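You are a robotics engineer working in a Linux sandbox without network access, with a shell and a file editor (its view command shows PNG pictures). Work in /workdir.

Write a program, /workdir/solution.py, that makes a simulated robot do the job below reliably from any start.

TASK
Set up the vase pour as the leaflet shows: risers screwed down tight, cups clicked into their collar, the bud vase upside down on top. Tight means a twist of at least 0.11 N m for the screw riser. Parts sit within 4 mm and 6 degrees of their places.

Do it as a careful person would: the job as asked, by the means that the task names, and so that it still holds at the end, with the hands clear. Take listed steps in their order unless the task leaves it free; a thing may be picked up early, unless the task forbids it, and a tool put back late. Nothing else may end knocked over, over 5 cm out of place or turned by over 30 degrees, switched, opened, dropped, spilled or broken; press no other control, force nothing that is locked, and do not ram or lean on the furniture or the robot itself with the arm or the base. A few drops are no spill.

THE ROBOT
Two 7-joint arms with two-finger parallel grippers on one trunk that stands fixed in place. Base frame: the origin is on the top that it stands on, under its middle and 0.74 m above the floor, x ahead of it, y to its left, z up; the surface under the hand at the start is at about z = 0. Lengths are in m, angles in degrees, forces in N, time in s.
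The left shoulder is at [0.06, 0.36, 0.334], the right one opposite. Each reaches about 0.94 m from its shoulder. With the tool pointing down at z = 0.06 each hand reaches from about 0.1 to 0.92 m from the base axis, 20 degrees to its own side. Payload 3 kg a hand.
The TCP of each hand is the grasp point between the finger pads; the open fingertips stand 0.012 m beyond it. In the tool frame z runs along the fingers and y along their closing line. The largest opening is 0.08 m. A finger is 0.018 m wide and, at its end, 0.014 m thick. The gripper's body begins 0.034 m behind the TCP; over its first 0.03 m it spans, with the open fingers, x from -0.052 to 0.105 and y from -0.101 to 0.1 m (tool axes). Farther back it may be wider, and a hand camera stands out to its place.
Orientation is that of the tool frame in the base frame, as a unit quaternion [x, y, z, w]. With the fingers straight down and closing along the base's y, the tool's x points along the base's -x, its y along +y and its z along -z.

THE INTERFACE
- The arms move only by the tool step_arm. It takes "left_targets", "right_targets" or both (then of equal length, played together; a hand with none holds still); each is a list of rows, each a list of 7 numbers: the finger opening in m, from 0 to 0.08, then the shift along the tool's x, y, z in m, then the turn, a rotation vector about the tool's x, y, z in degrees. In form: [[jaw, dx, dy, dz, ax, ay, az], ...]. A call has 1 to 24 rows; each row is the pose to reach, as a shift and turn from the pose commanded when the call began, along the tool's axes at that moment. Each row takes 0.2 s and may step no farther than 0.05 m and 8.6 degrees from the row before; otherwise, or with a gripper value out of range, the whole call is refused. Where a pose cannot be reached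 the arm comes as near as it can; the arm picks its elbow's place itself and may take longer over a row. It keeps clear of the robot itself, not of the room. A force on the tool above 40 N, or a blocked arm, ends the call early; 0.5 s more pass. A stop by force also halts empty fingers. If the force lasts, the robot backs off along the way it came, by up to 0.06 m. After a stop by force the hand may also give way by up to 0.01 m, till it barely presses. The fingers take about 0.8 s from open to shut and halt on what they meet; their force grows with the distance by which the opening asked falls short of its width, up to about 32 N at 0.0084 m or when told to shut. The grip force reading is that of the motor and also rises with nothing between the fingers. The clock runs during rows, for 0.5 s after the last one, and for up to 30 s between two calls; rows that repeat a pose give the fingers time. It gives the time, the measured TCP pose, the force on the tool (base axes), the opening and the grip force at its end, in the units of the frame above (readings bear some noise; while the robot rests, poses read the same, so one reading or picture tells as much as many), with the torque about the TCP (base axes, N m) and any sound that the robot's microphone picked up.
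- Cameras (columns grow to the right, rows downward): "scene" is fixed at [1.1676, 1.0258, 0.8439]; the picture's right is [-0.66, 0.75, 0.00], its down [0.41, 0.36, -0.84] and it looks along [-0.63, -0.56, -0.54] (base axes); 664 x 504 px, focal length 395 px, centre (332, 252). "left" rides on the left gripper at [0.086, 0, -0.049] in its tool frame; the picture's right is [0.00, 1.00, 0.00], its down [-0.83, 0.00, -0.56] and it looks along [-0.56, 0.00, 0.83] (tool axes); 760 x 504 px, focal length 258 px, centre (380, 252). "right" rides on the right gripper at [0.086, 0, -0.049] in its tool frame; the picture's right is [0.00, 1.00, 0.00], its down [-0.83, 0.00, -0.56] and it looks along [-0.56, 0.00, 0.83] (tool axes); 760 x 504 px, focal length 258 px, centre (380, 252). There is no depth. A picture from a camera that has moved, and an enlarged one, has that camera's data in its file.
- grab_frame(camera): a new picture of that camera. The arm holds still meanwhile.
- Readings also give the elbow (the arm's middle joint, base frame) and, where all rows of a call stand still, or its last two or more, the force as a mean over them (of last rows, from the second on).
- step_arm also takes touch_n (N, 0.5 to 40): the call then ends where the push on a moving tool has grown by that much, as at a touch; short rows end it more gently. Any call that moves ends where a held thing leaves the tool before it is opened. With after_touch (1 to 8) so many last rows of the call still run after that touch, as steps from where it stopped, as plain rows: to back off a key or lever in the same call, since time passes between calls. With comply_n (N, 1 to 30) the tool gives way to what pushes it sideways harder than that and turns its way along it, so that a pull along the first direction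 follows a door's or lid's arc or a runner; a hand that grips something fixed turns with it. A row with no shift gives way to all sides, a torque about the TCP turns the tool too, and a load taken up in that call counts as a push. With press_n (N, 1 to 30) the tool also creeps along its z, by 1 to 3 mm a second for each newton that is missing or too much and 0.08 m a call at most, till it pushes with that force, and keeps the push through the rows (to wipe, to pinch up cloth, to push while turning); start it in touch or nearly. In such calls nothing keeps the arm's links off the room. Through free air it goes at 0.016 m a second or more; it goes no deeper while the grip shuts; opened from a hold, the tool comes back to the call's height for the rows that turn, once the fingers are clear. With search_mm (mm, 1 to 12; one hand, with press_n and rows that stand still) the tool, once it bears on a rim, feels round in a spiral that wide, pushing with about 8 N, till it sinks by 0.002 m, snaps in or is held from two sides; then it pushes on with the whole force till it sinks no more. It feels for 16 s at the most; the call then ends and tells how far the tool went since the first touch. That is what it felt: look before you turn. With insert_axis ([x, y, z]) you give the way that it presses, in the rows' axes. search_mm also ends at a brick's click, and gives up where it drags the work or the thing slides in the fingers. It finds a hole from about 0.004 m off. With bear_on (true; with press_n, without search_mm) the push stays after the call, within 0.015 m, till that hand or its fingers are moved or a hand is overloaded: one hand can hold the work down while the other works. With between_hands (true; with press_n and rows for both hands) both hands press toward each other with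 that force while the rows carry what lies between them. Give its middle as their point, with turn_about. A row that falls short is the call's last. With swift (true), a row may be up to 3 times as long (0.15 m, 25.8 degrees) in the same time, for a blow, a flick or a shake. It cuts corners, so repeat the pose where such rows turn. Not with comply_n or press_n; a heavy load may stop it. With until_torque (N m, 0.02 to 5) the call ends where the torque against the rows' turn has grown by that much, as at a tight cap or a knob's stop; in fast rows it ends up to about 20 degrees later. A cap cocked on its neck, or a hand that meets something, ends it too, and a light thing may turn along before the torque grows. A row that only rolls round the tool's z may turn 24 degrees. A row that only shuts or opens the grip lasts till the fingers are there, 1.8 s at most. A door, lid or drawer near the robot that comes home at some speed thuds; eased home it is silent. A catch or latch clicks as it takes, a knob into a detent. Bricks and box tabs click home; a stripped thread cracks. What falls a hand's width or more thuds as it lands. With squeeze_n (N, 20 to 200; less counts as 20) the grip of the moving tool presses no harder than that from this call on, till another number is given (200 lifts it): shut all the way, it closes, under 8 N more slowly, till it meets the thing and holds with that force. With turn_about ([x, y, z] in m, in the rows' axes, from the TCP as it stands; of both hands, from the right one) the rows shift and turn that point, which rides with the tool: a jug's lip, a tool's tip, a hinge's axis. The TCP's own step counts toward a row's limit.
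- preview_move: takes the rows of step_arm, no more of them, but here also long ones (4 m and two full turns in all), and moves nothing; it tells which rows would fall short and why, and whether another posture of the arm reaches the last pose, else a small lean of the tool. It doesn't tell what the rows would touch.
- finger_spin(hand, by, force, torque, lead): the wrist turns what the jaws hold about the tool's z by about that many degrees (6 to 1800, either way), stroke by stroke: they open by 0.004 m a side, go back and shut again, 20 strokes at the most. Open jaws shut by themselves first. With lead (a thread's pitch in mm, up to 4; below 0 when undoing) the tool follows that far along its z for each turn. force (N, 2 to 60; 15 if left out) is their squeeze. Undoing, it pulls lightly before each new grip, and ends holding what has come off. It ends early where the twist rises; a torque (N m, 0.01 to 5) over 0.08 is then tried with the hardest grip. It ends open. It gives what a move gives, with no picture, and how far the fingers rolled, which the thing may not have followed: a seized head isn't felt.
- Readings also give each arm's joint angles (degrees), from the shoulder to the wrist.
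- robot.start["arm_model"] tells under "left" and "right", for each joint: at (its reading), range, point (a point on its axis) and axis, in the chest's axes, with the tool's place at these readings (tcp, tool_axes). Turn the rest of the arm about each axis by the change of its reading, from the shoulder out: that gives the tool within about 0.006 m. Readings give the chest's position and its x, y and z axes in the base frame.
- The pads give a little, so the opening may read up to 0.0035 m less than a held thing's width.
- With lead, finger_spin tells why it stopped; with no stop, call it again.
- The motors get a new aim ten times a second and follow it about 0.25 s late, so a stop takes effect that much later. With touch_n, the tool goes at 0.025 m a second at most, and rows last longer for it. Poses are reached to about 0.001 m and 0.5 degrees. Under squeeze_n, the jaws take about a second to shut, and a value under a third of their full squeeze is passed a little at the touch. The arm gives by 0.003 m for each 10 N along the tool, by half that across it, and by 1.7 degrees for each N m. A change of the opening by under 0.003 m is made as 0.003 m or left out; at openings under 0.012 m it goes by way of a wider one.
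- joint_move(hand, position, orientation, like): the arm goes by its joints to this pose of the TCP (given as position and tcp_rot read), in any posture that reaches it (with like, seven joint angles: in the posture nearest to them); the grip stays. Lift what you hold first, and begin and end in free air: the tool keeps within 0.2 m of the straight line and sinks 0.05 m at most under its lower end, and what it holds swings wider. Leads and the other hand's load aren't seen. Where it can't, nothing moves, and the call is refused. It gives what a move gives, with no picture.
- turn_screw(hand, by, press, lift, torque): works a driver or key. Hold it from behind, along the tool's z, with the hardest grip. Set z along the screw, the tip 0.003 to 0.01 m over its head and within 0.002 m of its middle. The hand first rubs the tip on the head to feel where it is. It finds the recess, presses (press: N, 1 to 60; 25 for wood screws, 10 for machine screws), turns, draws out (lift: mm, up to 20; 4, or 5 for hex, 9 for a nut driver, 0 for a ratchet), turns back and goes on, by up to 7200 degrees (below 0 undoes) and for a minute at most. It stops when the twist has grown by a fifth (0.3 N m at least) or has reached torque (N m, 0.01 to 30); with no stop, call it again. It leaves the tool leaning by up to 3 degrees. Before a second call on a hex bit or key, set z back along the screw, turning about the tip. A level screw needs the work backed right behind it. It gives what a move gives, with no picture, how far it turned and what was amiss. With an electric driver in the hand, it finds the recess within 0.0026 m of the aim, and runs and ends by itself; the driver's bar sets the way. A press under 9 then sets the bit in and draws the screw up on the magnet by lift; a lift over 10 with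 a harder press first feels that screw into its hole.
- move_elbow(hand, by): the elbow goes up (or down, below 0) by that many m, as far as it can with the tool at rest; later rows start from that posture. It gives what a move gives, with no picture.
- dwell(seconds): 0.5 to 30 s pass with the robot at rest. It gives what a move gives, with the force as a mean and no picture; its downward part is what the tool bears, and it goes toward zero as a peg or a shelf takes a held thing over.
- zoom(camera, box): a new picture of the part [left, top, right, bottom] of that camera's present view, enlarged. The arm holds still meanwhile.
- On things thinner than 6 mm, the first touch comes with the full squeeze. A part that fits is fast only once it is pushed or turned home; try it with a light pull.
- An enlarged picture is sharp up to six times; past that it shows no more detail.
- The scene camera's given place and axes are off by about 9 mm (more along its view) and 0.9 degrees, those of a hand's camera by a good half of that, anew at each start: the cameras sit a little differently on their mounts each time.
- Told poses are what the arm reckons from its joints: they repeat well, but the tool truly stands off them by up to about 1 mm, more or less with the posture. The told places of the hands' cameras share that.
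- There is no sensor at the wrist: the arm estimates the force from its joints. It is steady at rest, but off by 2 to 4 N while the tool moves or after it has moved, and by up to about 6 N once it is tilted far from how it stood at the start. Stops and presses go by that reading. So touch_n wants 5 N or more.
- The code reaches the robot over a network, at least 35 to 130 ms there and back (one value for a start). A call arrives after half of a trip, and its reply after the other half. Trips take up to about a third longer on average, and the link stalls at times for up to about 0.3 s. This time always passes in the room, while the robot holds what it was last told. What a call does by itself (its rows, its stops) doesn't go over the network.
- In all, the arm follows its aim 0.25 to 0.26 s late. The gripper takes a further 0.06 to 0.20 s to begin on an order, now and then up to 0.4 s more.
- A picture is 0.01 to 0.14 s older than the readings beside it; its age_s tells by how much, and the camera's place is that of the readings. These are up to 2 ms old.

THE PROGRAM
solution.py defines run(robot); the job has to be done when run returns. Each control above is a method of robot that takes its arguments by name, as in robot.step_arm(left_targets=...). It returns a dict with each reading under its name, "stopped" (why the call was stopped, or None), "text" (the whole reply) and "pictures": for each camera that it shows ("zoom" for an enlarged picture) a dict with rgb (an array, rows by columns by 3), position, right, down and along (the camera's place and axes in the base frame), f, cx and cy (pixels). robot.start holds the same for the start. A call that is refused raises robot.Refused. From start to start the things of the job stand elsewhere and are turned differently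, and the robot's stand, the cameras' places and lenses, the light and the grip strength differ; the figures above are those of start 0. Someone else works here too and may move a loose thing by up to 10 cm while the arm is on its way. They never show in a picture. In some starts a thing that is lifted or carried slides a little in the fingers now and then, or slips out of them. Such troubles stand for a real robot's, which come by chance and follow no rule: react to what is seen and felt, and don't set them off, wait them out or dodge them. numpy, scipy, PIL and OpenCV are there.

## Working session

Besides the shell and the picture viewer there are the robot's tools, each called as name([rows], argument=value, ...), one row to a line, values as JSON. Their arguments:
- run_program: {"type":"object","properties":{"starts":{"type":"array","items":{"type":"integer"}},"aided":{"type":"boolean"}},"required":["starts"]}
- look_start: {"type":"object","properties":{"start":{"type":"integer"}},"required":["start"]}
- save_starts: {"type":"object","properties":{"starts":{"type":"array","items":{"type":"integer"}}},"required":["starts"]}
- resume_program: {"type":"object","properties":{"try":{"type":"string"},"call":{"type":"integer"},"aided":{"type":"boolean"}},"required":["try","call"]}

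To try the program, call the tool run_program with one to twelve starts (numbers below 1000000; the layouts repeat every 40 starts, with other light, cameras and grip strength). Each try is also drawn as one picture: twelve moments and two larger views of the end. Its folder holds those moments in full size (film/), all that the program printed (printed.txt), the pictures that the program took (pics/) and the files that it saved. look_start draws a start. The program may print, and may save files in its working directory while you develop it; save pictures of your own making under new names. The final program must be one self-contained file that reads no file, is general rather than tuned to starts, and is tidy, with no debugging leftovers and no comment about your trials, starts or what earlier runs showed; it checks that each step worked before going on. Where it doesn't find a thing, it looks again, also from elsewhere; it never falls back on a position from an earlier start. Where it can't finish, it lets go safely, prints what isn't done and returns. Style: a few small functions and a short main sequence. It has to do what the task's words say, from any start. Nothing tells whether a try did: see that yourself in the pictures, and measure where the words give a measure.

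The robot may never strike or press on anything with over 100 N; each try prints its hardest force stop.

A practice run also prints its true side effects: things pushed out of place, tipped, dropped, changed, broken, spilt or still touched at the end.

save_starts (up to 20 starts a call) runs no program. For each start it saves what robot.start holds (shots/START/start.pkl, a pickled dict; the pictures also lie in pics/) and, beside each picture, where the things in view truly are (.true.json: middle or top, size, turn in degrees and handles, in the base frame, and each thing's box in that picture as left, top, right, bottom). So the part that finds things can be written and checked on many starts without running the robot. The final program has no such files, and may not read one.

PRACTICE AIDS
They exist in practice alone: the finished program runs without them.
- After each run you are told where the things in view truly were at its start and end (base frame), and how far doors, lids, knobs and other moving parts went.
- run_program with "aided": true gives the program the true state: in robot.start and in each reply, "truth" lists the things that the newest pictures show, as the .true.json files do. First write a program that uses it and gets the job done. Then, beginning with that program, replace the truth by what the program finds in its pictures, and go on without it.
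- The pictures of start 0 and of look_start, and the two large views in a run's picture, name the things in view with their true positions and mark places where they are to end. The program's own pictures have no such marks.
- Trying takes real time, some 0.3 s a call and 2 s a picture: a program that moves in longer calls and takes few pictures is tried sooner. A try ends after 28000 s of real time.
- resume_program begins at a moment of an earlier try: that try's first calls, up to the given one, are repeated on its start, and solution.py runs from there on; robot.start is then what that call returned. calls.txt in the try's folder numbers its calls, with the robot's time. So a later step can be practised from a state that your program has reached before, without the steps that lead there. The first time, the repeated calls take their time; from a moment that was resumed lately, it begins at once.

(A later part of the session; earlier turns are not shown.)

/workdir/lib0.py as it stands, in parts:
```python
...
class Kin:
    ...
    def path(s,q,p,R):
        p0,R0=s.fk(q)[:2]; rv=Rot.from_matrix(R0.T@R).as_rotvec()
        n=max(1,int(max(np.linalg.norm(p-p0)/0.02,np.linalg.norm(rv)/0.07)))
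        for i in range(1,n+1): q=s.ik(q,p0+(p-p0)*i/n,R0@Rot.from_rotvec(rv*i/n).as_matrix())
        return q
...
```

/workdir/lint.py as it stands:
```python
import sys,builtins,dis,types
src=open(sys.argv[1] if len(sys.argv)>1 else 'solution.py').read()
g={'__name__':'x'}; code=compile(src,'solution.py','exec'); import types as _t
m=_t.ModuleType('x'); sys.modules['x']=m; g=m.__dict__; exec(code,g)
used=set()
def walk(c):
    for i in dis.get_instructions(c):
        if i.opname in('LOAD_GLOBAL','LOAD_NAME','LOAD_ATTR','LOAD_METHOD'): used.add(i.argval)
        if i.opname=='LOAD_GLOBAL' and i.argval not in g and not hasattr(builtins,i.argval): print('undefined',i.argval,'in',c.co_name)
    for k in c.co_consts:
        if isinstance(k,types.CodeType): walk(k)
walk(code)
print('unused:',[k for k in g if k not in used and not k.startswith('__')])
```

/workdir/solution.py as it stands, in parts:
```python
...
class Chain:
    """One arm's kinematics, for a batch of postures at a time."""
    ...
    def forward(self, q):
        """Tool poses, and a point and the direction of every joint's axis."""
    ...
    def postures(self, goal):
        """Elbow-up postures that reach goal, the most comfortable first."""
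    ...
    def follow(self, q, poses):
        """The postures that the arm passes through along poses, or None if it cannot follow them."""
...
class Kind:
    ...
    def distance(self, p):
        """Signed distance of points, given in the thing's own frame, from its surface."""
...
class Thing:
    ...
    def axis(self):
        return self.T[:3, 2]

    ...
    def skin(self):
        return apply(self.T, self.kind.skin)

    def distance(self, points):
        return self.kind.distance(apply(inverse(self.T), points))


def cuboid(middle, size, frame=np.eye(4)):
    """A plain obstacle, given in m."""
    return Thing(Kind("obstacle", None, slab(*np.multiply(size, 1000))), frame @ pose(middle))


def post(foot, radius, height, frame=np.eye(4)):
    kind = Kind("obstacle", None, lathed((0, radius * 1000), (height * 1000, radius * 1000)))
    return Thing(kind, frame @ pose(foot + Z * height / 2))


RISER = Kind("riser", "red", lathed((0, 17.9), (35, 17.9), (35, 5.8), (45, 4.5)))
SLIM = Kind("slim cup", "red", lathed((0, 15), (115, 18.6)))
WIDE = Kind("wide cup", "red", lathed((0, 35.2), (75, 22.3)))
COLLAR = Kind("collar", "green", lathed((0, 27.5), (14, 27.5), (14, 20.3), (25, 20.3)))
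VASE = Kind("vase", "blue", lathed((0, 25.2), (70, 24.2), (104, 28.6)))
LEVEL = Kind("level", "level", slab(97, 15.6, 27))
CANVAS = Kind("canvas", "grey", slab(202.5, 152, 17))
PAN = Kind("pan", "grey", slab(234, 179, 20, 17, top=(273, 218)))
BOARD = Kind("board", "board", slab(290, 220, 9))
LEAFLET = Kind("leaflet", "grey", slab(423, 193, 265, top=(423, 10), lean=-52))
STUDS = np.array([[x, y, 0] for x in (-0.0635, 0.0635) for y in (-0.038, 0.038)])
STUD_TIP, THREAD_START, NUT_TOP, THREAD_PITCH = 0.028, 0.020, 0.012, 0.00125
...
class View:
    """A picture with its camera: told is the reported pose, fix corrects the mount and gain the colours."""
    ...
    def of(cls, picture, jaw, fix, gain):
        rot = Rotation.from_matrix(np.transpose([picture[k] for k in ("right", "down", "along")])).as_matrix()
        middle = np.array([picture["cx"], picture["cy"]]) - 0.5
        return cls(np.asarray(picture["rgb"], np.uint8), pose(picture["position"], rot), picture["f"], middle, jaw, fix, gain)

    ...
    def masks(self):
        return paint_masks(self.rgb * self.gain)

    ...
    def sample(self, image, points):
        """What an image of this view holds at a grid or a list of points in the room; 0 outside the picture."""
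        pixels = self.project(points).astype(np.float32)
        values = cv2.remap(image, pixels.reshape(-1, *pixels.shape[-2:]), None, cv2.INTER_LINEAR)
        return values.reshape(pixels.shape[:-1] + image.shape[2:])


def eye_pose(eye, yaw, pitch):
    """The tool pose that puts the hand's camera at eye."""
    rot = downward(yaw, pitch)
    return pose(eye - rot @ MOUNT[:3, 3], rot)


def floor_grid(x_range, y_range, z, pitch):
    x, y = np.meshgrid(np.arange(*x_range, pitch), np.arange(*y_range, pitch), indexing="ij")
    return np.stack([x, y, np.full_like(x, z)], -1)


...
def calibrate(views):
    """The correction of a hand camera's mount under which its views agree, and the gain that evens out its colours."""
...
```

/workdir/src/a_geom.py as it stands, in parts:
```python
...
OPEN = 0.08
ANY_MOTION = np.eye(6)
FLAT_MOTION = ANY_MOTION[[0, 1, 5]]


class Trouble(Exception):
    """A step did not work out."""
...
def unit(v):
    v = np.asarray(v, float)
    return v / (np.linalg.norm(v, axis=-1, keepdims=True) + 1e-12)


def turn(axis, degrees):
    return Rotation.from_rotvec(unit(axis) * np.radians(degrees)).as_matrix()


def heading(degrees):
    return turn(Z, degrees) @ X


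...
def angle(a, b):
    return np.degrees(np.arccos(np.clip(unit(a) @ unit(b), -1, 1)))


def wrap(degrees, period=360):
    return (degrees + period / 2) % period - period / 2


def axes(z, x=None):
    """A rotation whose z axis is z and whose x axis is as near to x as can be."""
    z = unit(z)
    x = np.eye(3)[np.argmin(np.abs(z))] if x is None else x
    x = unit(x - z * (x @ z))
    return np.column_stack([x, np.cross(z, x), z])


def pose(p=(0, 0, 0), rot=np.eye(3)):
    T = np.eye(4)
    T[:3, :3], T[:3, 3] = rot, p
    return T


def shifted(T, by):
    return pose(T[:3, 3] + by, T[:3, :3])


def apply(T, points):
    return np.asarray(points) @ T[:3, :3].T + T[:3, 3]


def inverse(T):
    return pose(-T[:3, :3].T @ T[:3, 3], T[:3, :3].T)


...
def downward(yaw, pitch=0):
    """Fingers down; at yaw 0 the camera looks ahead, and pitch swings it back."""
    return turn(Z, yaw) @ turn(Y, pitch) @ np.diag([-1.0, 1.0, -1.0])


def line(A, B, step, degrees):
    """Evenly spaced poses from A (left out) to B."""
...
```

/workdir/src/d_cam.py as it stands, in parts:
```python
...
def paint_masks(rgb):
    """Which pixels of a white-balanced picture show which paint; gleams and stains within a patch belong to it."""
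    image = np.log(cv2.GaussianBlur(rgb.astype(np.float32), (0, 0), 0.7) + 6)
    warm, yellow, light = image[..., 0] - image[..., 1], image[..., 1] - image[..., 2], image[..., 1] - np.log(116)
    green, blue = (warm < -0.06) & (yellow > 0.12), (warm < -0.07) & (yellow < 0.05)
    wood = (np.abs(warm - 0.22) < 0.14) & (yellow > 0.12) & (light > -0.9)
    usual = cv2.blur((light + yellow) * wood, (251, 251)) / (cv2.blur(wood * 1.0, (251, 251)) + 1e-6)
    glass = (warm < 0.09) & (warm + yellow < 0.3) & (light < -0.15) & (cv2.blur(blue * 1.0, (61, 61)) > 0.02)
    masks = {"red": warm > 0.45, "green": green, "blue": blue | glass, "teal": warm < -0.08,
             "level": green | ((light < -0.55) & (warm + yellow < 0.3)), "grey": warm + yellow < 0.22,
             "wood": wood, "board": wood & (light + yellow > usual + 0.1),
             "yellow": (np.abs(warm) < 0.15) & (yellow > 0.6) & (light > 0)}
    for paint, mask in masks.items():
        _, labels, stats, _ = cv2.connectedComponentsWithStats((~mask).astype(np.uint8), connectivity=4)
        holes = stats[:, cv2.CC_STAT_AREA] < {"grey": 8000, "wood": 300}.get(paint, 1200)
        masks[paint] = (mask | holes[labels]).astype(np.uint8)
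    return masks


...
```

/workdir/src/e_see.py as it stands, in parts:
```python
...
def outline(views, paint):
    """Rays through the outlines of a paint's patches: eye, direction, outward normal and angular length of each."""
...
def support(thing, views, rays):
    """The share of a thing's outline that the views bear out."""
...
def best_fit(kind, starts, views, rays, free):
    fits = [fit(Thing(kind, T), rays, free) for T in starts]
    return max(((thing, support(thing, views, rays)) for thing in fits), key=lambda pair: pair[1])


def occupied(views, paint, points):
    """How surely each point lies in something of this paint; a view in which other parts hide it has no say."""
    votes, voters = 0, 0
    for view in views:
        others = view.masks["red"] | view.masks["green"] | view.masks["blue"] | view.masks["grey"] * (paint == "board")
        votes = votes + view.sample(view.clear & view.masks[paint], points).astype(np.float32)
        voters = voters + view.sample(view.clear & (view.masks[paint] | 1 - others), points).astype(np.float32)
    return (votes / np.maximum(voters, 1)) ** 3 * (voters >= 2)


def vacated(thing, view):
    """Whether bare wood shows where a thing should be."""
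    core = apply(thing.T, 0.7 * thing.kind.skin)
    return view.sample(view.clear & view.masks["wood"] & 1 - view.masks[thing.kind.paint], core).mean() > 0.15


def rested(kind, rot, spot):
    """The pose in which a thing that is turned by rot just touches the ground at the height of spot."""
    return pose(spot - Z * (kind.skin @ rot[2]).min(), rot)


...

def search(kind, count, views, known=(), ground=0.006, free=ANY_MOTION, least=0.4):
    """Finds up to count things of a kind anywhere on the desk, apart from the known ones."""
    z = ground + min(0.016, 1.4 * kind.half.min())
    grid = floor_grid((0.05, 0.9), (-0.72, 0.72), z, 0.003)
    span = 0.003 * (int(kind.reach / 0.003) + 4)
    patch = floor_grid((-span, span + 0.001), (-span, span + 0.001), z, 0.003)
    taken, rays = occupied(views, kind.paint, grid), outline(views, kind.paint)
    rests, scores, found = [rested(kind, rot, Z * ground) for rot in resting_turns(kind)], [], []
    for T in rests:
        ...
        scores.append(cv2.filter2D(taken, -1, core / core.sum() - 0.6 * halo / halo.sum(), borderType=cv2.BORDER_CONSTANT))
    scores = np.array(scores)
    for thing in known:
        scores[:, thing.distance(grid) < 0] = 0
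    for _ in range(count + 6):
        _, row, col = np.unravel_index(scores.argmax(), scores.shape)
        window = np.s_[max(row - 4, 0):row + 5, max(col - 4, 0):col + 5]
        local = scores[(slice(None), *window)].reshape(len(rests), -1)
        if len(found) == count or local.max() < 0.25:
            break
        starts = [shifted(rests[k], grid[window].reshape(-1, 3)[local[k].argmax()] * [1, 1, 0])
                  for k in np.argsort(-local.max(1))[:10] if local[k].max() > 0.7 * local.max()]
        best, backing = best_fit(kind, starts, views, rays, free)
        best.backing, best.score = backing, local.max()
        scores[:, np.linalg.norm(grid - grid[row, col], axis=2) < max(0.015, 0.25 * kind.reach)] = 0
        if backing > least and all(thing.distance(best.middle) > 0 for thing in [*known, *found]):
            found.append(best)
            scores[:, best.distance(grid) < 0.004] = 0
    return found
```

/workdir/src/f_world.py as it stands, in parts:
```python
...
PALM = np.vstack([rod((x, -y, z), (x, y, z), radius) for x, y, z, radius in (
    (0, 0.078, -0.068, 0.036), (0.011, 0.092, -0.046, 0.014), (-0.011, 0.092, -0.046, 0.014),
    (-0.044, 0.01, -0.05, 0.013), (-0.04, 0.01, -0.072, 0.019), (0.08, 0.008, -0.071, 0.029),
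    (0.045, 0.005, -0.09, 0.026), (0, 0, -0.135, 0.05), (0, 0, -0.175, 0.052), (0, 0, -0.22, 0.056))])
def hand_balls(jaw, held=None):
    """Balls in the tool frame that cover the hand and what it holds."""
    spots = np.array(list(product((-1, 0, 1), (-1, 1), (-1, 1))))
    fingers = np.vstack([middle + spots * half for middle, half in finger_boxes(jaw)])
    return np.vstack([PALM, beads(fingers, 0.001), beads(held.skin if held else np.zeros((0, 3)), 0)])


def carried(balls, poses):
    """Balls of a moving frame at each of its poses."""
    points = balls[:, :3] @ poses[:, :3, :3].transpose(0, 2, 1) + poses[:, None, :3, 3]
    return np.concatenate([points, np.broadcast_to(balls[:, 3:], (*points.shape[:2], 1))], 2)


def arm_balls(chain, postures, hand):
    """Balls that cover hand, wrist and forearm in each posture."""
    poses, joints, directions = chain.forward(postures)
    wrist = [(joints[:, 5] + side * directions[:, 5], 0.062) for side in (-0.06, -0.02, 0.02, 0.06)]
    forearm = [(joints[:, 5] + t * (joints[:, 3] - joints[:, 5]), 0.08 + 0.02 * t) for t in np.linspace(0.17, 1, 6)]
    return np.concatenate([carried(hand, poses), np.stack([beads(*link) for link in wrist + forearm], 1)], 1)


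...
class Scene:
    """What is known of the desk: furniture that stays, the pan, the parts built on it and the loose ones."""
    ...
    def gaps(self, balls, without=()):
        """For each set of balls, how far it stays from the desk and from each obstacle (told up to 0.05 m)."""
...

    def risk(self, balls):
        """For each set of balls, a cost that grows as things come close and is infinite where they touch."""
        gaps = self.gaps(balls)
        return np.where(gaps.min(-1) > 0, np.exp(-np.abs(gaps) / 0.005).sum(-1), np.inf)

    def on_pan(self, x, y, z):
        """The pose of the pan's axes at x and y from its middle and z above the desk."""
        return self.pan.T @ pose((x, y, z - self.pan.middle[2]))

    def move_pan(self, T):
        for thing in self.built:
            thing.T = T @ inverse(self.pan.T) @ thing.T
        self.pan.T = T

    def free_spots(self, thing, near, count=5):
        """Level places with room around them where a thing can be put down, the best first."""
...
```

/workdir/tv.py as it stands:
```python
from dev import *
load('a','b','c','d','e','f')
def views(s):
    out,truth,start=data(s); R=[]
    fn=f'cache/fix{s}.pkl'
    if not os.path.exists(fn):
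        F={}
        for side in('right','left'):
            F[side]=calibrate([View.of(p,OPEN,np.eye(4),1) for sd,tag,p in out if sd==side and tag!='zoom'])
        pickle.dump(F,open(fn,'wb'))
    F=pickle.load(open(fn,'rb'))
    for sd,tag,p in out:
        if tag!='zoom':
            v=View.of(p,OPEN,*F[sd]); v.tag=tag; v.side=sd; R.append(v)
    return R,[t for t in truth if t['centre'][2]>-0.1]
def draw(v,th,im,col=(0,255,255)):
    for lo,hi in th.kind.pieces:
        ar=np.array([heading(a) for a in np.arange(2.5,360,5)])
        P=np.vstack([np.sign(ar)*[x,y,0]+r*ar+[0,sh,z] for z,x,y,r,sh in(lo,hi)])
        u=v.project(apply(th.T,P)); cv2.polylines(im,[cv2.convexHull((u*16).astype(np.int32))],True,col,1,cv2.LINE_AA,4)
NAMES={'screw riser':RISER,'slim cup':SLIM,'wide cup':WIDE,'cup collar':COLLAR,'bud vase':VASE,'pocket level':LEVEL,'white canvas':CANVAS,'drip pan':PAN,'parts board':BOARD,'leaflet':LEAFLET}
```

View /workdir/m2.png

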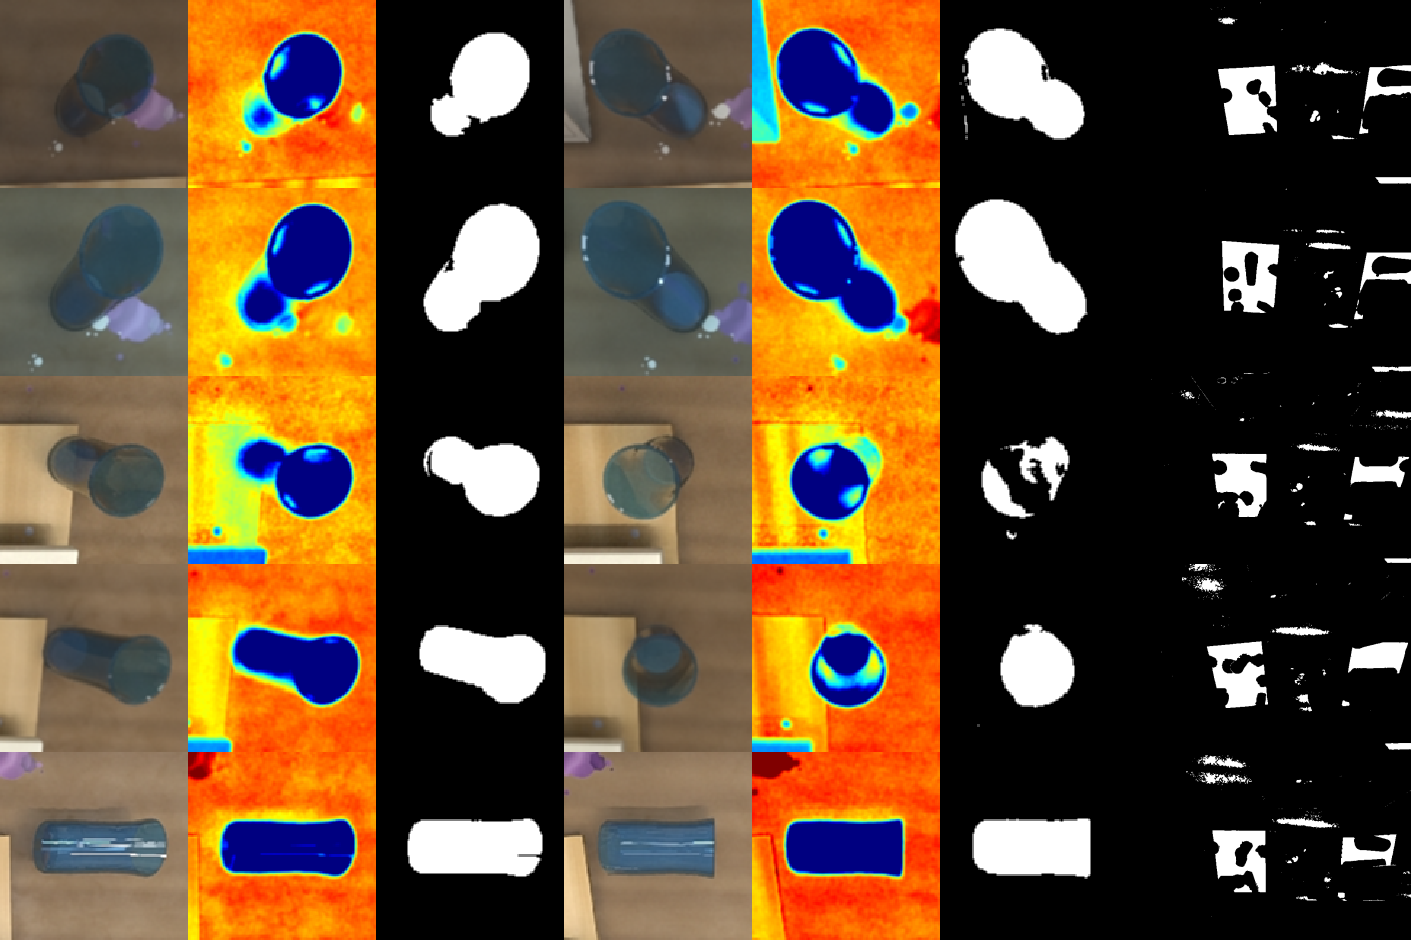

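```bash
cd /workdir; python3 - <<'E'
s=open('src/d_cam.py').read()
s=s.replace("(warm < -0.07) & (yellow < 0.05)","(warm < -0.07) & (yellow < 0.12)")
s=s.replace("glass = (warm < 0.09) & (warm + yellow < 0.3) & (light < -0.15) & (cv2.blur(blue * 1.0, (61, 61)) > 0.02)",
 "glass = (warm < np.where(light < -0.1, 0.08, -0.05)) & (yellow < 0.35) & (cv2.blur(blue * 1.0, (61, 61)) > 0.02)")
open('src/d_cam.py','w').write(s)
E
sed -i 's/^    ims=\[\]/    continue\n    ims=[]/' t4.py; python3 t4.py 12 13 14 15 16 0 2 3 | grep -E "vase|board|leaflet|MISS|wide"
```

```text
12 leaflet t0.3 err [ 0.3  0.5 -0.5] tilt 0/0 yaw -88.8/91 sc 0.93 0.89
12 board t0.5 err [-0.3  1.5 -0.5] tilt 0/0 yaw 3.1/93 sc 0.66 0.61
12 board t0.5 err [ -0.   -0.3 -20.5] tilt 0/0 yaw -177.1/93 sc 0.34 0.52
12 wide cup t0.3 err [ 0.   0.6 -0.3] tilt 1/0 yaw -128.4/-171 sc 0.94 0.76
12 vase t0.2 err [0.7 0.  2.5] tilt 1/0 yaw -157.9/157 sc 0.76 0.75
13 leaflet t0.7 err [ 1.664e+02 -6.144e+02 -5.000e-01] tilt 0/0 yaw -46.1/92 sc 0.54 0.15
13 board t0.4 err [-0.5  0.7 -0.5] tilt 0/0 yaw -3.7/86 sc 0.61 0.62
13 board t0.4 err [ -1.1   0.1 -20.5] tilt 0/0 yaw -0.0/90 sc 0.36 0.52
13 wide cup t0.3 err [-1.4 -0.1 -0.6] tilt 1/0 yaw -117.2/-75 sc 0.94 0.70
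13 vase t0.2 err [-1.  -0.1  1.6] tilt 1/0 yaw 179.2/-105 sc 0.86 0.80
14 leaflet t0.4 err [-0.9  0.5 -0.5] tilt 0/0 yaw -77.5/103 sc 0.82 0.76
14 board t0.8 err [-0.9 -0.6 -0.5] tilt 0/0 yaw -0.1/90 sc 0.67 0.61
14 board t0.8 err [ -0.7  -1.2 -20.5] tilt 0/0 yaw 0.3/91 sc 0.33 0.35
14 wide cup t0.3 err [-1.2 -0.9  0.5] tilt 1/0 yaw -8.7/-146 sc 0.94 0.81
14 vase t0.2 err [-1.7 -1.5  1.1] tilt 0/0 yaw 3.2/-46 sc 0.78 0.76
15 leaflet t0.4 err [ 0.6  0.8 -0.5] tilt 0/0 yaw -81.2/99 sc 0.81 0.86
15 board t0.7 err [ 1.   0.1 -0.5] tilt 0/0 yaw 4.7/95 sc 0.67 0.54
15 board t0.7 err [  0.4  -0.6 -20.5] tilt 0/0 yaw -0.4/89 sc 0.38 0.44
15 wide cup t0.3 err [-0.5 -0.8  0.4] tilt 10/10 yaw -162.1/85 sc 0.90 0.87
15 vase t0.2 err [-0.3  0.5  1.1] tilt 11/11 yaw 89.7/118 sc 0.74 0.77
16 leaflet t0.4 err [-0.6  0.8 -0.5] tilt 0/0 yaw -88.7/91 sc 0.89 0.83
16 board t0.7 err [ 0.7  0.3 -0.5] tilt 0/0 yaw 179.9/90 sc 0.70 0.68
16 board t0.7 err [  1.2  -0.8 -20.5] tilt 0/0 yaw 3.9/94 sc 0.31 0.40
16 wide cup t0.3 err [ 0.1 -0.9 -0.7] tilt 0/0 yaw -104.7/166 sc 0.94 0.86
16 vase t0.4 err [ 0.6 -0.4 -1. ] tilt 87/89 yaw 89.1/179 sc 0.83 0.75
0 leaflet t0.4 err [377.1 164.7  -0.5] tilt 0/0 yaw -92.9/82 sc 0.50 0.12
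0 board t0.5 err [-0.2  0.1 -0.5] tilt 0/0 yaw 6.7/97 sc 0.59 0.61
0 board t0.5 err [ -0.3   0.7 -20.5] tilt 0/0 yaw -1.8/88 sc 0.36 0.48
0 wide cup t0.3 err [-2.3  1.1 -1.9] tilt 1/0 yaw -140.0/-55 sc 0.94 0.81
0 vase t0.3 err [-0.6  1.7 -1.4] tilt 87/88 yaw 101.1/-168 sc 0.88 0.72
2 leaflet t0.4 err [-2.5  0.9 -0.5] tilt 0/0 yaw -79.1/101 sc 0.53 0.87
2 board t0.5 err [-1.3  0.1 -0.5] tilt 0/0 yaw 5.2/95 sc 0.62 0.62
2 board t0.5 err [ -0.4  -0.  -20.5] tilt 0/0 yaw 179.5/89 sc 0.31 0.52
2 wide cup t0.3 err [-1.2  0.4 -0.7] tilt 1/0 yaw -83.5/-171 sc 0.88 0.69
2 vase t0.2 err [-0.7  0.1  4. ] tilt 1/0 yaw -178.1/-143 sc 0.80 0.90
3 leaflet t0.5 err [ 0.8 -0.7 -0.5] tilt 0/0 yaw -99.7/80 sc 0.63 0.86
3 board t0.7 err [ 1.4  0.4 -0.5] tilt 0/0 yaw 6.4/96 sc 0.61 0.63
3 board t0.7 err [  2.5   0.  -20.5] tilt 0/0 yaw -1.3/89 sc 0.31 0.44
3 wide cup t0.3 err [ 0.5 -0.7 -1. ] tilt 1/0 yaw -156.4/174 sc 0.93 0.81
3 vase t0.4 err [31.5 -1.2 33.3] tilt 178/88 yaw 157.9/-166 sc 0.56 0.41
```

```bash
cd /workdir; python3 - <<'E'
s=open('src/a_geom.py').read()
s=s.replace("FLAT_MOTION = ANY_MOTION[[0, 1, 5]]\n","FLAT_MOTION, LEVEL_MOTION = ANY_MOTION[[0, 1, 5]], ANY_MOTION[[0, 1, 2, 5]]\n")
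open('src/a_geom.py','w').write(s)
s=open('src/e_see.py').read()
s=s.replace("local.max() < 0.25","local.max() < 0.15").replace("        best.backing, best.score = backing, local.max()\n","")
s=s.replace('''    return view.sample(view.clear & view.masks["wood"] & 1 - view.masks[thing.kind.paint], core).mean() > 0.15
''','''    bare = view.clear & (view.masks["wood"] | view.masks["grey"]) & 1 - view.masks[thing.kind.paint]
    return view.sample(bare, core).mean() > 0.2
''').replace("Whether bare wood shows","Whether the bare ground shows")
s=s.replace('''def occupied(''','''def refit(thing, views):
    """A thing fitted anew to views, either way round and standing level if that suits them, and its support."""
    kind, rays = thing.kind, outline(views, thing.kind.paint)
    starts = [thing.T, thing.T @ pose(rot=turn(X, 180))][:1 + kind.round]
    best, backing = best_fit(kind, starts, views, rays, FLAT_MOTION if kind is PAN else ANY_MOTION)
    if kind is not PAN and abs(best.axis[2]) > 0.9:
        start = pose(best.middle, axes(Z * best.axis[2], best.T[:3, 0]))
        level, level_backing = best_fit(kind, [start], views, rays, LEVEL_MOTION)
        if level_backing > 0.94 * backing:
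            return level, level_backing
    return best, backing


def occupied(''')
s=s.replace("def search(kind, count, views, known=(), ground=0.006, free=ANY_MOTION, least=0.4):","def search(kind, count, views, known=(), ground=0.006, free=ANY_MOTION, least=0.4):")
open('src/e_see.py','w').write(s)
s=open('src/f_world.py').read()
s=s.replace("def risk(self, balls):","def risk(self, balls, without=()):").replace("gaps = self.gaps(balls)\n","gaps = self.gaps(balls, without)\n")
open('src/f_world.py','w').write(s)
E
cat > src/g_arm.py <<'E'


# ---------------------------------------------------------------- the arms

class Arm:
    """One arm with its hand and camera; held is the thing in the fingers, posed in the tool frame."""

    def __init__(self, robot, side, scene):
        self.robot, self.side, self.scene, self.chain = robot, side, scene, Chain(robot.start, side)
        self.mirror = np.array([1, 1 if side == "right" else -1, 1])
        self.fix, self.gain, self.jaw, self.held = np.eye(4), np.ones(3), OPEN, None
        self.read(robot.start)

    def read(self, reply):
        side = self.side
        self.T = pose(reply[f"{side}_position"], Rotation.from_quat(reply[f"{side}_tcp_rot"]).as_matrix())
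        self.q, self.width = np.radians(reply[f"{side}_joint angles"]), reply[f"{side}_width"]
        if self.held and self.width < 0.5 * self.held.kind.half[1]:
            name, self.held = self.held.kind.name, None
            raise Trouble(f"the {name} is no longer in the fingers")

    def call(self, control, **arguments):
        try:
            reply = getattr(self.robot, control)(**arguments)
        except self.robot.Refused as refusal:
            raise Trouble(f"{control} was refused: {refusal}") from None
        self.read(reply)
        return reply

    def rows(self, poses):
        moves = [inverse(self.T) @ T for T in poses]
        rows = [[self.jaw, *T[:3, 3], *Rotation.from_matrix(T[:3, :3]).as_rotvec(degrees=True)] for T in moves]
        return {f"{self.side}_targets": np.array(rows).tolist()}

    def set_jaw(self, jaw, **options):
        if jaw != self.jaw:
            self.jaw = jaw
            self.call("step_arm", **self.rows([self.T] * 2), **options)

    def slide(self, goal, step=0.025, **options):
        """Moves the tool toward goal in a straight line; tells whether nothing stopped it."""
        poses = line(self.T, goal, step, 7)
        return not any(self.call("step_arm", **self.rows(poses[k:k + 24]), **options)["stopped"]
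                       for k in range(0, len(poses), 24))

    def move(self, goal, **options):
        """A slide that has to arrive."""
        if np.abs(goal - self.T).max() > 0.0005:
            if not self.slide(goal, **options) or np.linalg.norm((goal - self.T)[:3, 3]) > 0.005:
                raise Trouble(f"the {self.side} hand was held up")

    def is_clear(self, postures, balls, margin=0.0, without=()):
        return self.scene.gaps(arm_balls(self.chain, postures, balls), without).min() > margin

    def way(self, posture, T, shift):
        """The postures on a straight way from T, or None."""
        return self.chain.follow(posture, [T, *line(T, shifted(T, shift), 0.015, 7)])

    def posture(self, T, balls, exits=(Z * 0.01,), margin=0.0, without=()):
        """A posture that reaches T and can leave it by each of the shifts in exits, or None."""
        for posture in self.chain.postures(T):
            ways = [self.way(posture, T, shift) for shift in exits]
            if all(way is not None and self.is_clear(way, balls, margin, without) for way in ways):
                return posture

    def swing(self, posture):
        """Goes to a posture by the joints, in pieces short enough to keep to the way that was checked."""
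        pieces = 1 + int(np.abs(posture - self.q)[:6].max() / 1.2)
        stops = np.linspace(self.q, posture, pieces + 1)[1:]
        for q, T in zip(stops, self.chain.forward(stops)[0]):
            reply = self.call("joint_move", hand=self.side, position=T[:3, 3].tolist(), like=np.degrees(q).tolist(),
                              orientation=Rotation.from_matrix(T[:3, :3]).as_quat().tolist())
            if reply["stopped"]:
                raise Trouble(f"the {self.side} arm was held up")

    def travel(self, goal, posture):
        """Goes to goal, rising and sinking at the ends as far as the things on the way ask for."""
        balls = hand_balls(self.jaw, self.held)
        for level in (0, 0.1, 0.14, 0.18, 0.24, 0.32, 0.42):
            rise, sink = (Z * max(level - T[2, 3], 0) for T in (self.T, goal))
            up, down = self.way(self.q, self.T, rise), self.way(posture, goal, sink)
            if up is not None and down is not None and self.is_clear(np.vstack([up[-1:], down]), balls):
                if self.is_clear(np.linspace(up[-1], down[-1], 30), balls, 0.012 if self.held else 0.025):
                    self.move(shifted(self.T, rise))
                    self.swing(down[-1])
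                    return self.move(goal) if sink.any() else None
        raise Trouble(f"no free way for the {self.side} arm")

    def approach(self, T, posture, shift):
        """Travels to where a straight move back along shift ends at T."""
        self.travel(shifted(T, shift), self.way(posture, T, shift)[-1])

    def park(self):
        """Makes room for the other arm."""
        rest = pose(self.mirror * (0.42, -0.46, 0.34), downward(0))
        if np.linalg.norm((rest - self.T)[:3, 3]) > 0.02:
            self.travel(rest, self.posture(rest, PALM))

    def look(self):
        picture = self.robot.grab_frame(camera=self.side)["pictures"][self.side]
        return View.of(picture, self.width, self.fix, self.gain)

    def look_from(self, tools):
        """A view from each of the tool poses that can be reached."""
        self.set_jaw(OPEN)
        views = []
        for T in tools:
            posture = self.posture(T, hand_balls(OPEN), margin=0.03)
            if posture is not None:
                self.travel(T, posture)
                views.append(self.look())
        return views

    def inspect(self, thing):
        """Two close views of a thing, from either side."""
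        heights = max(0.2, 1.8 * thing.kind.reach) + np.array([0, 0.06, 0.13])
        for height, yaw in product(heights, (0, 35, -35, 70, -70)):
            eyes = [thing.middle + height * (Z + side * heading(yaw + 90)) for side in (-0.5, 0.5)]
            tools = sorted((eye_pose(eye, yaw, 20) for eye in eyes), key=lambda T: np.linalg.norm((T - self.T)[:3, 3]))
            if all(self.posture(T, hand_balls(OPEN), margin=0.03) is not None for T in tools):
                return self.look_from(tools)
        raise Trouble(f"no place to see the {thing.kind.name} from")


def arm_for(arms, point):
    """The arm on the side of point, with the other one parked."""
    arm, other = arms if point[1] < 0.1 else arms[::-1]
    other.park()
    return arm


def move_together(arms, paths, **options):
    """Plays a path for each arm, of equal lengths; tells whether nothing stopped them."""
    for k in range(0, len(paths[0]), 24):
        rows = [arm.rows(path[k:k + 24]) for arm, path in zip(arms, paths)]
        reply = arms[0].call("step_arm", **rows[0], **rows[1], **options)
        arms[1].read(reply)
        if reply["stopped"]:
            return False
    return True
E
cat > src/h_survey.py <<'E'


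# ---------------------------------------------------------------- looking over the desk

# Eye, yaw and pitch of the right hand's views; the left hand takes their mirror images.
CROSSING_VIEWS = [((0.56, 0.01, 0.3), 200, 30), ((0.51, 0.09, 0.29), 110, 52), ((0.44, -0.17, 0.3), 60, 0),
                  ((0.52, 0, 0.3), -40, 30), ((0.48, -0.05, 0.36), 0, 25)]
SURVEY_VIEWS = [((0.42, -0.2, 0.4), 0, 22), ((0.62, -0.14, 0.37), 20, 28), ((0.62, -0.44, 0.37), 0, 28),
                ((0.42, -0.44, 0.39), 0, 22)]
OTHER_STANDPOINTS = [(0, 0, 0), (-0.06, 0.07, 0.05), (0.07, 0.03, -0.03)]
PARTS = {CANVAS: 1, WIDE: 1, VASE: 1, SLIM: 1, RISER: 4, COLLAR: 1, LEVEL: 1}
TEAL_STAIN = np.array([-0.063, 0.013, -0.004])


def tour(arms, side, stations, shift=(0, 0, 0)):
    arm = arms[side]
    arms[1 - side].park()
    return arm.look_from([eye_pose(arm.mirror * np.add(eye, shift), arm.mirror[1] * yaw, pitch)
                          for eye, yaw, pitch in stations])


def first_look(arms, shift):
    """Calibrates both hand cameras and gives each one's survey views."""
    sides = []
    for side, arm in enumerate(arms):
        crossing, wide = tour(arms, side, CROSSING_VIEWS, shift), tour(arms, side, SURVEY_VIEWS, shift)
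        arm.fix, arm.gain = calibrate(crossing + wide)
        sides.append([replace(view, fix=arm.fix, gain=arm.gain) for view in wide])
    return sides


def find_pan(views):
    """The pan, with its x axis pointing away from the teal stain, as in the leaflet."""
    for pan in search(PAN, 1, views, ground=0, free=FLAT_MOTION):
        stain = TEAL_STAIN + floor_grid((-0.012, 0.012), (-0.012, 0.012), 0, 0.002)
        return Thing(PAN, max((pan.T, pan.T @ pose(rot=turn(Z, 180))),
                              key=lambda T: occupied(views, "teal", apply(T, stain)).sum()))
    raise Trouble("the pan is not in sight")


def blobs(mask, grid, least):
    """The flat coordinates of the cells of each connected patch that has least cells or more."""
    count, labels = cv2.connectedComponents(cv2.morphologyEx(mask.astype(np.uint8), cv2.MORPH_OPEN, np.ones((2, 2))))
    return [np.float32(grid[labels == k, :2]) for k in range(1, count) if np.sum(labels == k) >= least]


def map_room(scene, views):
    """Notes the pan, the desk's outline, the boards and all that must not be touched."""
    pan = find_pan(views)
    known = search(CANVAS, 1, views, [pan], ground=0.036)
    leaflet = search(LEAFLET, 1, views, [pan, *known], ground=0, free=FLAT_MOTION, least=0.35)
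    boards = search(BOARD, 2, views, ground=0, free=FLAT_MOTION, least=0.2)
    grid = floor_grid((0.1, 0.95), (-0.85, 0.7), 0.002, 0.01)
    wood = blobs(occupied(views, "wood", grid) > 0.4, grid, 200)
    if not (known and leaflet and wood and len(boards) == 2):
        raise Trouble("the canvas, the leaflet or a parts board is not in sight")
    desk = cv2.convexHull(np.vstack(wood))
    wall = desk[:, 0, 1].min()
    strange = np.min([thing.distance(grid + Z * 0.02) for thing in [pan, *known, *leaflet]], 0) > 0.045
    heaps = blobs((occupied(views, "grey", grid + Z * 0.02) > 0.6) & strange & (grid[..., 1] > wall + 0.02), grid, 25)
    scene.fixed = [*leaflet, cuboid((0.5, wall - 0.05, 0.5), (1.4, 0.1, 1)),
                   cuboid((0, 0, -0.02), (0.15, 0.1, 0.049), known[0].T),
                   *(post(np.array([0.05, y, 0]), 0.11, 0.14) for y in (-0.36, 0.36)),
                   *(cuboid((0, 0, 0.085), (*size, 0.17), pose((*middle, 0), turn(Z, yaw)))
                     for middle, size, yaw in map(cv2.minAreaRect, heaps))]
    scene.pan, scene.boards, scene.desk = pan, boards, desk


def find_parts(scene, sides, found):
    """Adds to found the loose parts that the views show, on the desk, in the pan or on the canvas."""
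    for kind, count in PARTS.items():
        near, far = sides[::-1] if kind in (CANVAS, WIDE, VASE) else sides
        for views, ground in product((near, far), (0.036, 0.047, 0.012) if kind is CANVAS else (0.006, 0.064)):
            known = [*scene.built, *found, *([] if kind is CANVAS else scene.fixed)]
            missing = count - sum(thing.kind is kind for thing in scene.built + found)
            if missing > 0:
                found += [thing for thing in search(kind, missing, views, known, ground)
                          if cv2.pointPolygonTest(scene.desk, tuple(thing.middle[:2]), True) > -0.03]


def survey(arms, scene):
    """Finds the pan and all loose parts, looking again from elsewhere while one is missing."""
    found = []
    for shift in OTHER_STANDPOINTS:
        try:
            if scene.pan:
                sides = [tour(arms, side, SURVEY_VIEWS, shift) for side in (0, 1)]
                follow_pan(scene, sides[0] + sides[1])
            else:
                sides = first_look(arms, shift)
                map_room(scene, sides[0] + sides[1])
        except Trouble as trouble:
            print("Looking again:", trouble)
            continue
        find_parts(scene, sides, found)
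        scene.loose = list(found)
        if len(scene.built + found) == sum(PARTS.values()):
            return
    if not scene.pan:
        raise Trouble("the desk could not be made out")


def follow_pan(scene, views):
    """Notes where the pan is now; what is built on it has gone along."""
    pan, backing = refit(scene.pan, views)
    if backing < 0.5:
        pan = find_pan(views)
        if pan.T[:3, 0] @ scene.pan.T[:3, 0] < 0:
            pan.T = pan.T @ pose(rot=turn(Z, 180))
    scene.move_pan(pan.T)


def locate(arm, thing, least=0.4):
    """Looks closely at a thing and notes its pose; the loose things around it must be where they were."""
    scene, views = arm.scene, arm.inspect(thing)
    if thing is scene.pan:
        follow_pan(scene, views)
    else:
        seen, backing = refit(thing, views)
        if backing < least:
            raise Trouble(f"the {thing.kind.name} is not where it was")
        thing.T = seen.T
    for other in scene.loose:
        if np.linalg.norm(other.middle - thing.middle) < 0.2 and all(vacated(other, view) for view in views):
            raise Trouble(f"the {other.kind.name} has moved")
    return thing
E
cat > src/i_handle.py <<'E'


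# ---------------------------------------------------------------- picking and placing

BACK_OFF, LIFT = 0.06, 0.04
END_GRIP = {RISER: 0.022, SLIM: 0.095, WIDE: 0.058, COLLAR: 0.0245, LEVEL: 0.016}
SIDE_GRIPS = {RISER: (0.022, 0.027), SLIM: (0.07, 0.085, 0.1), WIDE: (0.025, 0.045), COLLAR: (0.008,),
              VASE: (0.045, 0.03, 0.06), LEVEL: (0.016,)}
STANDING_TILTS = {RISER: (0, 8, -8, 16, -16)}


class Blocked(Trouble):
    """The hand has no room to take a thing."""


def grip_at(kind, height, pitch):
    """The tool in a thing's frame, gripping its axis at height; at pitch 0 it comes from the thing's top."""
    return pose(Z * (height - kind.height / 2), downward(0, pitch)) @ pose(-Z * 0.003)


def end_grips(kind):
    return [(grip_at(kind, END_GRIP[kind], pitch), abs(pitch) / 8) for pitch in (0, 10, -10, 20, -20, 30, -30)]


def side_grips(kind):
    return [(grip_at(kind, height, pitch), 0.2 * rank)
            for rank, height in enumerate(SIDE_GRIPS[kind]) for pitch in np.arange(-180, 180, 7.5)]


def opening(kind):
    return min(OPEN, 2 * kind.half[1] + 0.015)


def spins(kind, step):
    return [pose(rot=turn(Z, a)) for a in range(0, 360, step if kind.round else 180)]


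def grip_frames(thing):
    """The frames, all alike to a thing's shape, whose y axis is level enough to close the fingers along."""
    T = pose(thing.middle, axes(thing.axis, Z + 0.001 * X)) if thing.kind.round else thing.T
    return [(T @ spin, 4 * abs((T @ spin)[2, 1])) for spin in spins(thing.kind, 15) if abs((T @ spin)[2, 1]) < 0.4]


def goal_frames(kind, T):
    return [(T @ spin, 0) for spin in spins(kind, 15)]


def resting_frames(kind, spots, tilts):
    """Frames in which a thing touches the ground at one of the spots, with a cost for leaning."""
    return [(rested(kind, turn(Z, yaw) @ turn(Y, tilt), spot), 0.1 * rank + (wrap(tilt, 90) / 12) ** 2)
            for rank, spot in enumerate(spots) for yaw in range(0, 360, 30) for tilt in tilts]


def ranked(arm, frames, grip, balls, without):
    """The frames in which the hand has room for a grip, each after its cost, the cheapest first."""
    tools = np.array([T for T, _ in frames]) @ grip
    outward = unit((tools[:, :3, 3] - arm.chain.points[0]) * (X + Y))
    cost = [cost for _, cost in frames] + np.arccos(np.clip(-tools[:, 2, 2], -1, 1)) ** 2
    cost += np.sum((0.15 * tools[:, :3, 0] - 0.5 * tools[:, :3, 2]) * outward, 1)
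    possible = np.flatnonzero((tools[:, 2, 2] < 0.4) & ((tools[:, 2] @ np.c_[PALM[:, :3], np.ones(len(PALM))].T - PALM[:, 3]).min(1) > 0))
    if len(possible):
        cost[possible] += arm.scene.risk(carried(balls, tools[possible]), without)
    return sorted(((cost[k], frames[k][0]) for k in possible if np.isfinite(cost[k])), key=lambda pair: pair[0])


def first_reachable(arm, options, grip, balls, lift, without):
    """The first of the ranked frames that the arm can come to and leave, with the posture for it."""
    for _, frame in options[:12]:
        tool = frame @ grip
        posture = arm.posture(tool, balls, (-BACK_OFF * tool[:3, 2], lift * Z), without=without)
        if posture is not None:
            return frame, posture


def plan_pick(arm, thing, grips, goals, depth):
    """A grip with which the arm can both take a thing and bring it to one of the goals."""
    balls, frames, plans = hand_balls(opening(thing.kind)), grip_frames(thing), []
    for grip, cost in grips if frames and goals else ():
        picks = ranked(arm, frames, grip, balls, ())
        puts = picks and ranked(arm, goals, grip, balls, [thing])
        if puts:
            plans.append((cost + picks[0][0] + puts[0][0], grip, picks, puts))
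    for _, grip, picks, puts in sorted(plans, key=lambda plan: plan[0])[:20]:
        pick = first_reachable(arm, picks, grip, balls, LIFT, [thing])
        if pick and first_reachable(arm, puts, grip, balls, depth + 0.02, [thing]):
            return grip, *pick
    raise Blocked(f"no room to take the {thing.kind.name}")


def reach_for(arm, thing, tool, posture):
    """Brings the open fingers round a thing, after a last look that it is still there."""
    arm.set_jaw(opening(thing.kind))
    arm.approach(tool, posture, -BACK_OFF * tool[:3, 2])
    if vacated(thing, arm.look()):
        raise Trouble(f"the {thing.kind.name} has moved")
    arm.move(tool, touch_n=8)


def pick(arm, thing, grips, goals, depth=0.0):
    kind = thing.kind
    grip, frame, posture = plan_pick(arm, thing, grips, goals, depth)
    reach_for(arm, thing, frame @ grip, posture)
    arm.set_jaw(0, squeeze_n=200 if kind in (RISER, LEVEL) else 20)
    held = Thing(kind, inverse(grip))
    if abs(held.distance(Y * arm.width / 2 + np.outer((-0.006, 0.003, 0.012), Z)).min()) > 0.005:
        raise Trouble(f"the fingers did not close on the {kind.name} as they should")
    arm.held = held
    arm.scene.loose.remove(thing)
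    arm.move(shifted(arm.T, LIFT * Z), step=0.012)


def sight_held(arm, view):
    """Notes how the held thing sits between the pads; gives by how far that differs from before."""
    before, (x, y, z) = Thing(arm.held.kind, arm.T @ arm.held.T), arm.T[:3, :3].T
    free = np.array([[*x, 0, 0, 0], [*z, 0, 0, 0], [0, 0, 0, *y]])
    starts = [shifted(arm.T @ pose(rot=turn(Y, pitch)) @ arm.held.T, -Z * sag) for pitch in (0, 20, -20) for sag in (0, 0.01)]
    seen, backing = best_fit(before.kind, starts, [view], outline([view], before.kind.paint), free)
    if backing < 0.25:
        raise Trouble(f"the {before.kind.name} does not show in the fingers")
    arm.held = Thing(before.kind, inverse(arm.T) @ seen.T)
    return np.linalg.norm(seen.skin - before.skin, axis=1).max()


def hover(arm, goals, depth=0.0, base=None):
    """Carries the held thing over the best of the goals; gives the tool pose that puts it there."""
    balls = hand_balls(opening(arm.held.kind))
    for _ in range(4):
        grip = inverse(arm.held.T)
        best = goals and first_reachable(arm, ranked(arm, goals, grip, balls, ()), grip, balls, depth + 0.02, ())
        if not best:
            raise Trouble(f"no room to put the {arm.held.kind.name} down")
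        goal, posture = best
        arm.approach(goal @ grip, posture, Z * (depth + 0.02))
        view = arm.look()
        if base and vacated(base, view):
            raise Trouble(f"the {base.kind.name} has moved")
        if sight_held(arm, view) < 0.004:
            return goal @ inverse(arm.held.T)
    raise Trouble(f"the {arm.held.kind.name} keeps sliding in the fingers")


def lower(arm, tool, depth=0.0):
    """Lowers the held thing into place till it touches; gives how far above tool that was."""
    arm.move(shifted(tool, Z * (depth + 0.006)), step=0.01)
    if arm.slide(shifted(tool, Z * 0.002), step=0.002, touch_n=5):
        arm.slide(shifted(tool, -Z * 0.002), step=0.001, touch_n=5)
    return arm.T[2, 3] - tool[2, 3]


def let_go(arm):
    """Opens the fingers and notes the thing as loose."""
    thing, arm.held = Thing(arm.held.kind, arm.T @ arm.held.T), None
    arm.set_jaw(opening(thing.kind))
    arm.scene.loose.append(thing)
    return thing


def back_off(arm):
    arm.move(shifted(arm.T, -BACK_OFF * arm.T[:3, 2]), step=0.015)


def put_down(arm, goals):
    lower(arm, hover(arm, goals))
    thing = let_go(arm)
    back_off(arm)
    if thing.kind.round and abs(thing.axis[2]) > 0.9:
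        thing.T = rested(thing.kind, axes(Z * thing.axis[2]), thing.middle * (X + Y) + Z * thing.skin[:, 2].min())
    return thing


def shift_to_spot(arm, thing, tilts, near=None):
    """Sets a thing down on a free spot, with its axis at one of the tilts from upright."""
    spots = arm.scene.free_spots(thing, thing.middle if near is None else near)
    goals = resting_frames(thing.kind, spots, tilts)
    pick(arm, thing, side_grips(thing.kind), goals)
    return put_down(arm, goals)


def stand_up(arms, thing):
    """Turns a thing onto its foot, by way of lying if it stands on its head; gives it, located, with its arm."""
    for _ in range(5):
        arm = arm_for(arms, thing.middle)
        tilt = angle(locate(arm, thing).axis, Z)
        if tilt < 28:
            return arm, thing
        thing = shift_to_spot(arm, thing, STANDING_TILTS.get(thing.kind, (0,)) if tilt < 140 else (90, -90))
    raise Trouble(f"the {thing.kind.name} does not stay upright")
E
cat > src/j_job.py <<'E'


# ---------------------------------------------------------------- the steps of the leaflet

def loose(scene, kind):
    things = [thing for thing in scene.loose if thing.kind is kind]
    if not things:
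        raise Trouble(f"no {kind.name} is in sight")
    return things


def flat_gap(a, b):
    return np.linalg.norm((a - b)[:2])


def accept(scene, thing):
    scene.loose.remove(thing)
    scene.built.append(thing)


def elbow_room(scene, thing):
    return min(other.distance(thing.skin).min() for other in [*scene.loose, *scene.fixed, scene.pan] if other is not thing)


def mount_riser(arms, scene, stud):
    """Slips a riser over a stud and leaves the open fingers round it."""
    risers = sorted(loose(scene, RISER), key=lambda riser: -elbow_room(scene, riser) - 0.1 * (riser.axis[2] > 0.9))
    arm, riser = stand_up(arms, risers[0])
    locate(arm, scene.pan)
    goals = goal_frames(RISER, scene.on_pan(*stud[:2], THREAD_START + RISER.height / 2))
    depth = STUD_TIP - THREAD_START
    pick(arm, riser, end_grips(RISER), goals, depth)
    if lower(arm, tool := hover(arm, goals, depth), depth) > depth / 2:
        arm.call("step_arm", **arm.rows([arm.T] * 3), press_n=8, search_mm=4, insert_axis=(-arm.T[2, :3]).tolist())
        if arm.T[2, 3] - tool[2, 3] > depth / 2:
            raise Trouble("the riser did not slip over its stud")
    riser = let_go(arm)
    back_off(arm)
    return arm, riser


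def screw_down(arm, riser):
    """Turns a riser that sits on its stud till the twist rises."""
    balls, grip = hand_balls(opening(RISER)), grip_at(RISER, END_GRIP[RISER], 0)
    best = first_reachable(arm, ranked(arm, goal_frames(RISER, pose(riser.middle)), grip, balls, ()), grip, balls, LIFT, ())
    if not best:
        raise Blocked("no room to turn the riser")
    reach_for(arm, riser, best[0] @ grip, best[1])
    for _ in range(3):
        reply = arm.call("finger_spin", hand=arm.side, by=1200, torque=0.25, lead=THREAD_PITCH * 1000)
        if "twist" in reply["text"]:
            break
    arm.jaw = arm.width
    back_off(arm)


def fit_riser(arms, scene, stud):
    there = [riser for riser in loose(scene, RISER) if flat_gap(riser.middle, apply(scene.pan.T, stud)) < 0.006]
    arm, riser = (arm_for(arms, there[0].middle), there[0]) if there else mount_riser(arms, scene, stud)
    screw_down(arm, riser)
    locate(arm, riser)
    if abs(riser.middle[2] - RISER.height / 2 - NUT_TOP) > 0.003:
        raise Trouble("the riser is not down on its nut")
    accept(scene, riser)


def recover(arms, scene):
    """Puts down what is held, frees the hands and looks over the desk anew."""
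    for arm in arms:
        if arm.held:
            arm.move(shifted(arm.T, LIFT * Z))
            spots = scene.free_spots(arm.held, arm.T[:3, 3])
            put_down(arm, resting_frames(arm.held.kind, spots, (0, 90, -90)))
        elif arm.T[2, 3] < 0.14:
            arm.set_jaw(max(arm.jaw, min(OPEN, arm.width + 0.015)))
            back_off(arm)
    survey(arms, scene)


def attempt(step, arms, scene, *arguments):
    for tries in range(6):
        try:
            if tries:
                recover(arms, scene)
            return step(arms, scene, *arguments)
        except Trouble as trouble:
            print("Trying again:", trouble)
    raise Trouble("it failed too often")


def run(robot):
    scene = Scene()
    arms = [Arm(robot, side, scene) for side in ("right", "left")]
    steps = [("look over the desk", survey),
             *(("screw a riser down", fit_riser, stud) for stud in STUDS)]
    for k, (_, step, *arguments) in enumerate(steps):
        try:
            attempt(step, arms, scene, *arguments)
        except Trouble as trouble:
            print(f"Not done ({trouble}):", "; ".join(name for name, *_ in steps[k:]))
            break
    for arm in arms:
        arm.park()
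E
cat src/[a-j]_*.py > solution.py; python3 lint.py; wc -l solution.py
```

```text
unused: ['bearing', 'move_together', 'run']
1212 solution.py
```

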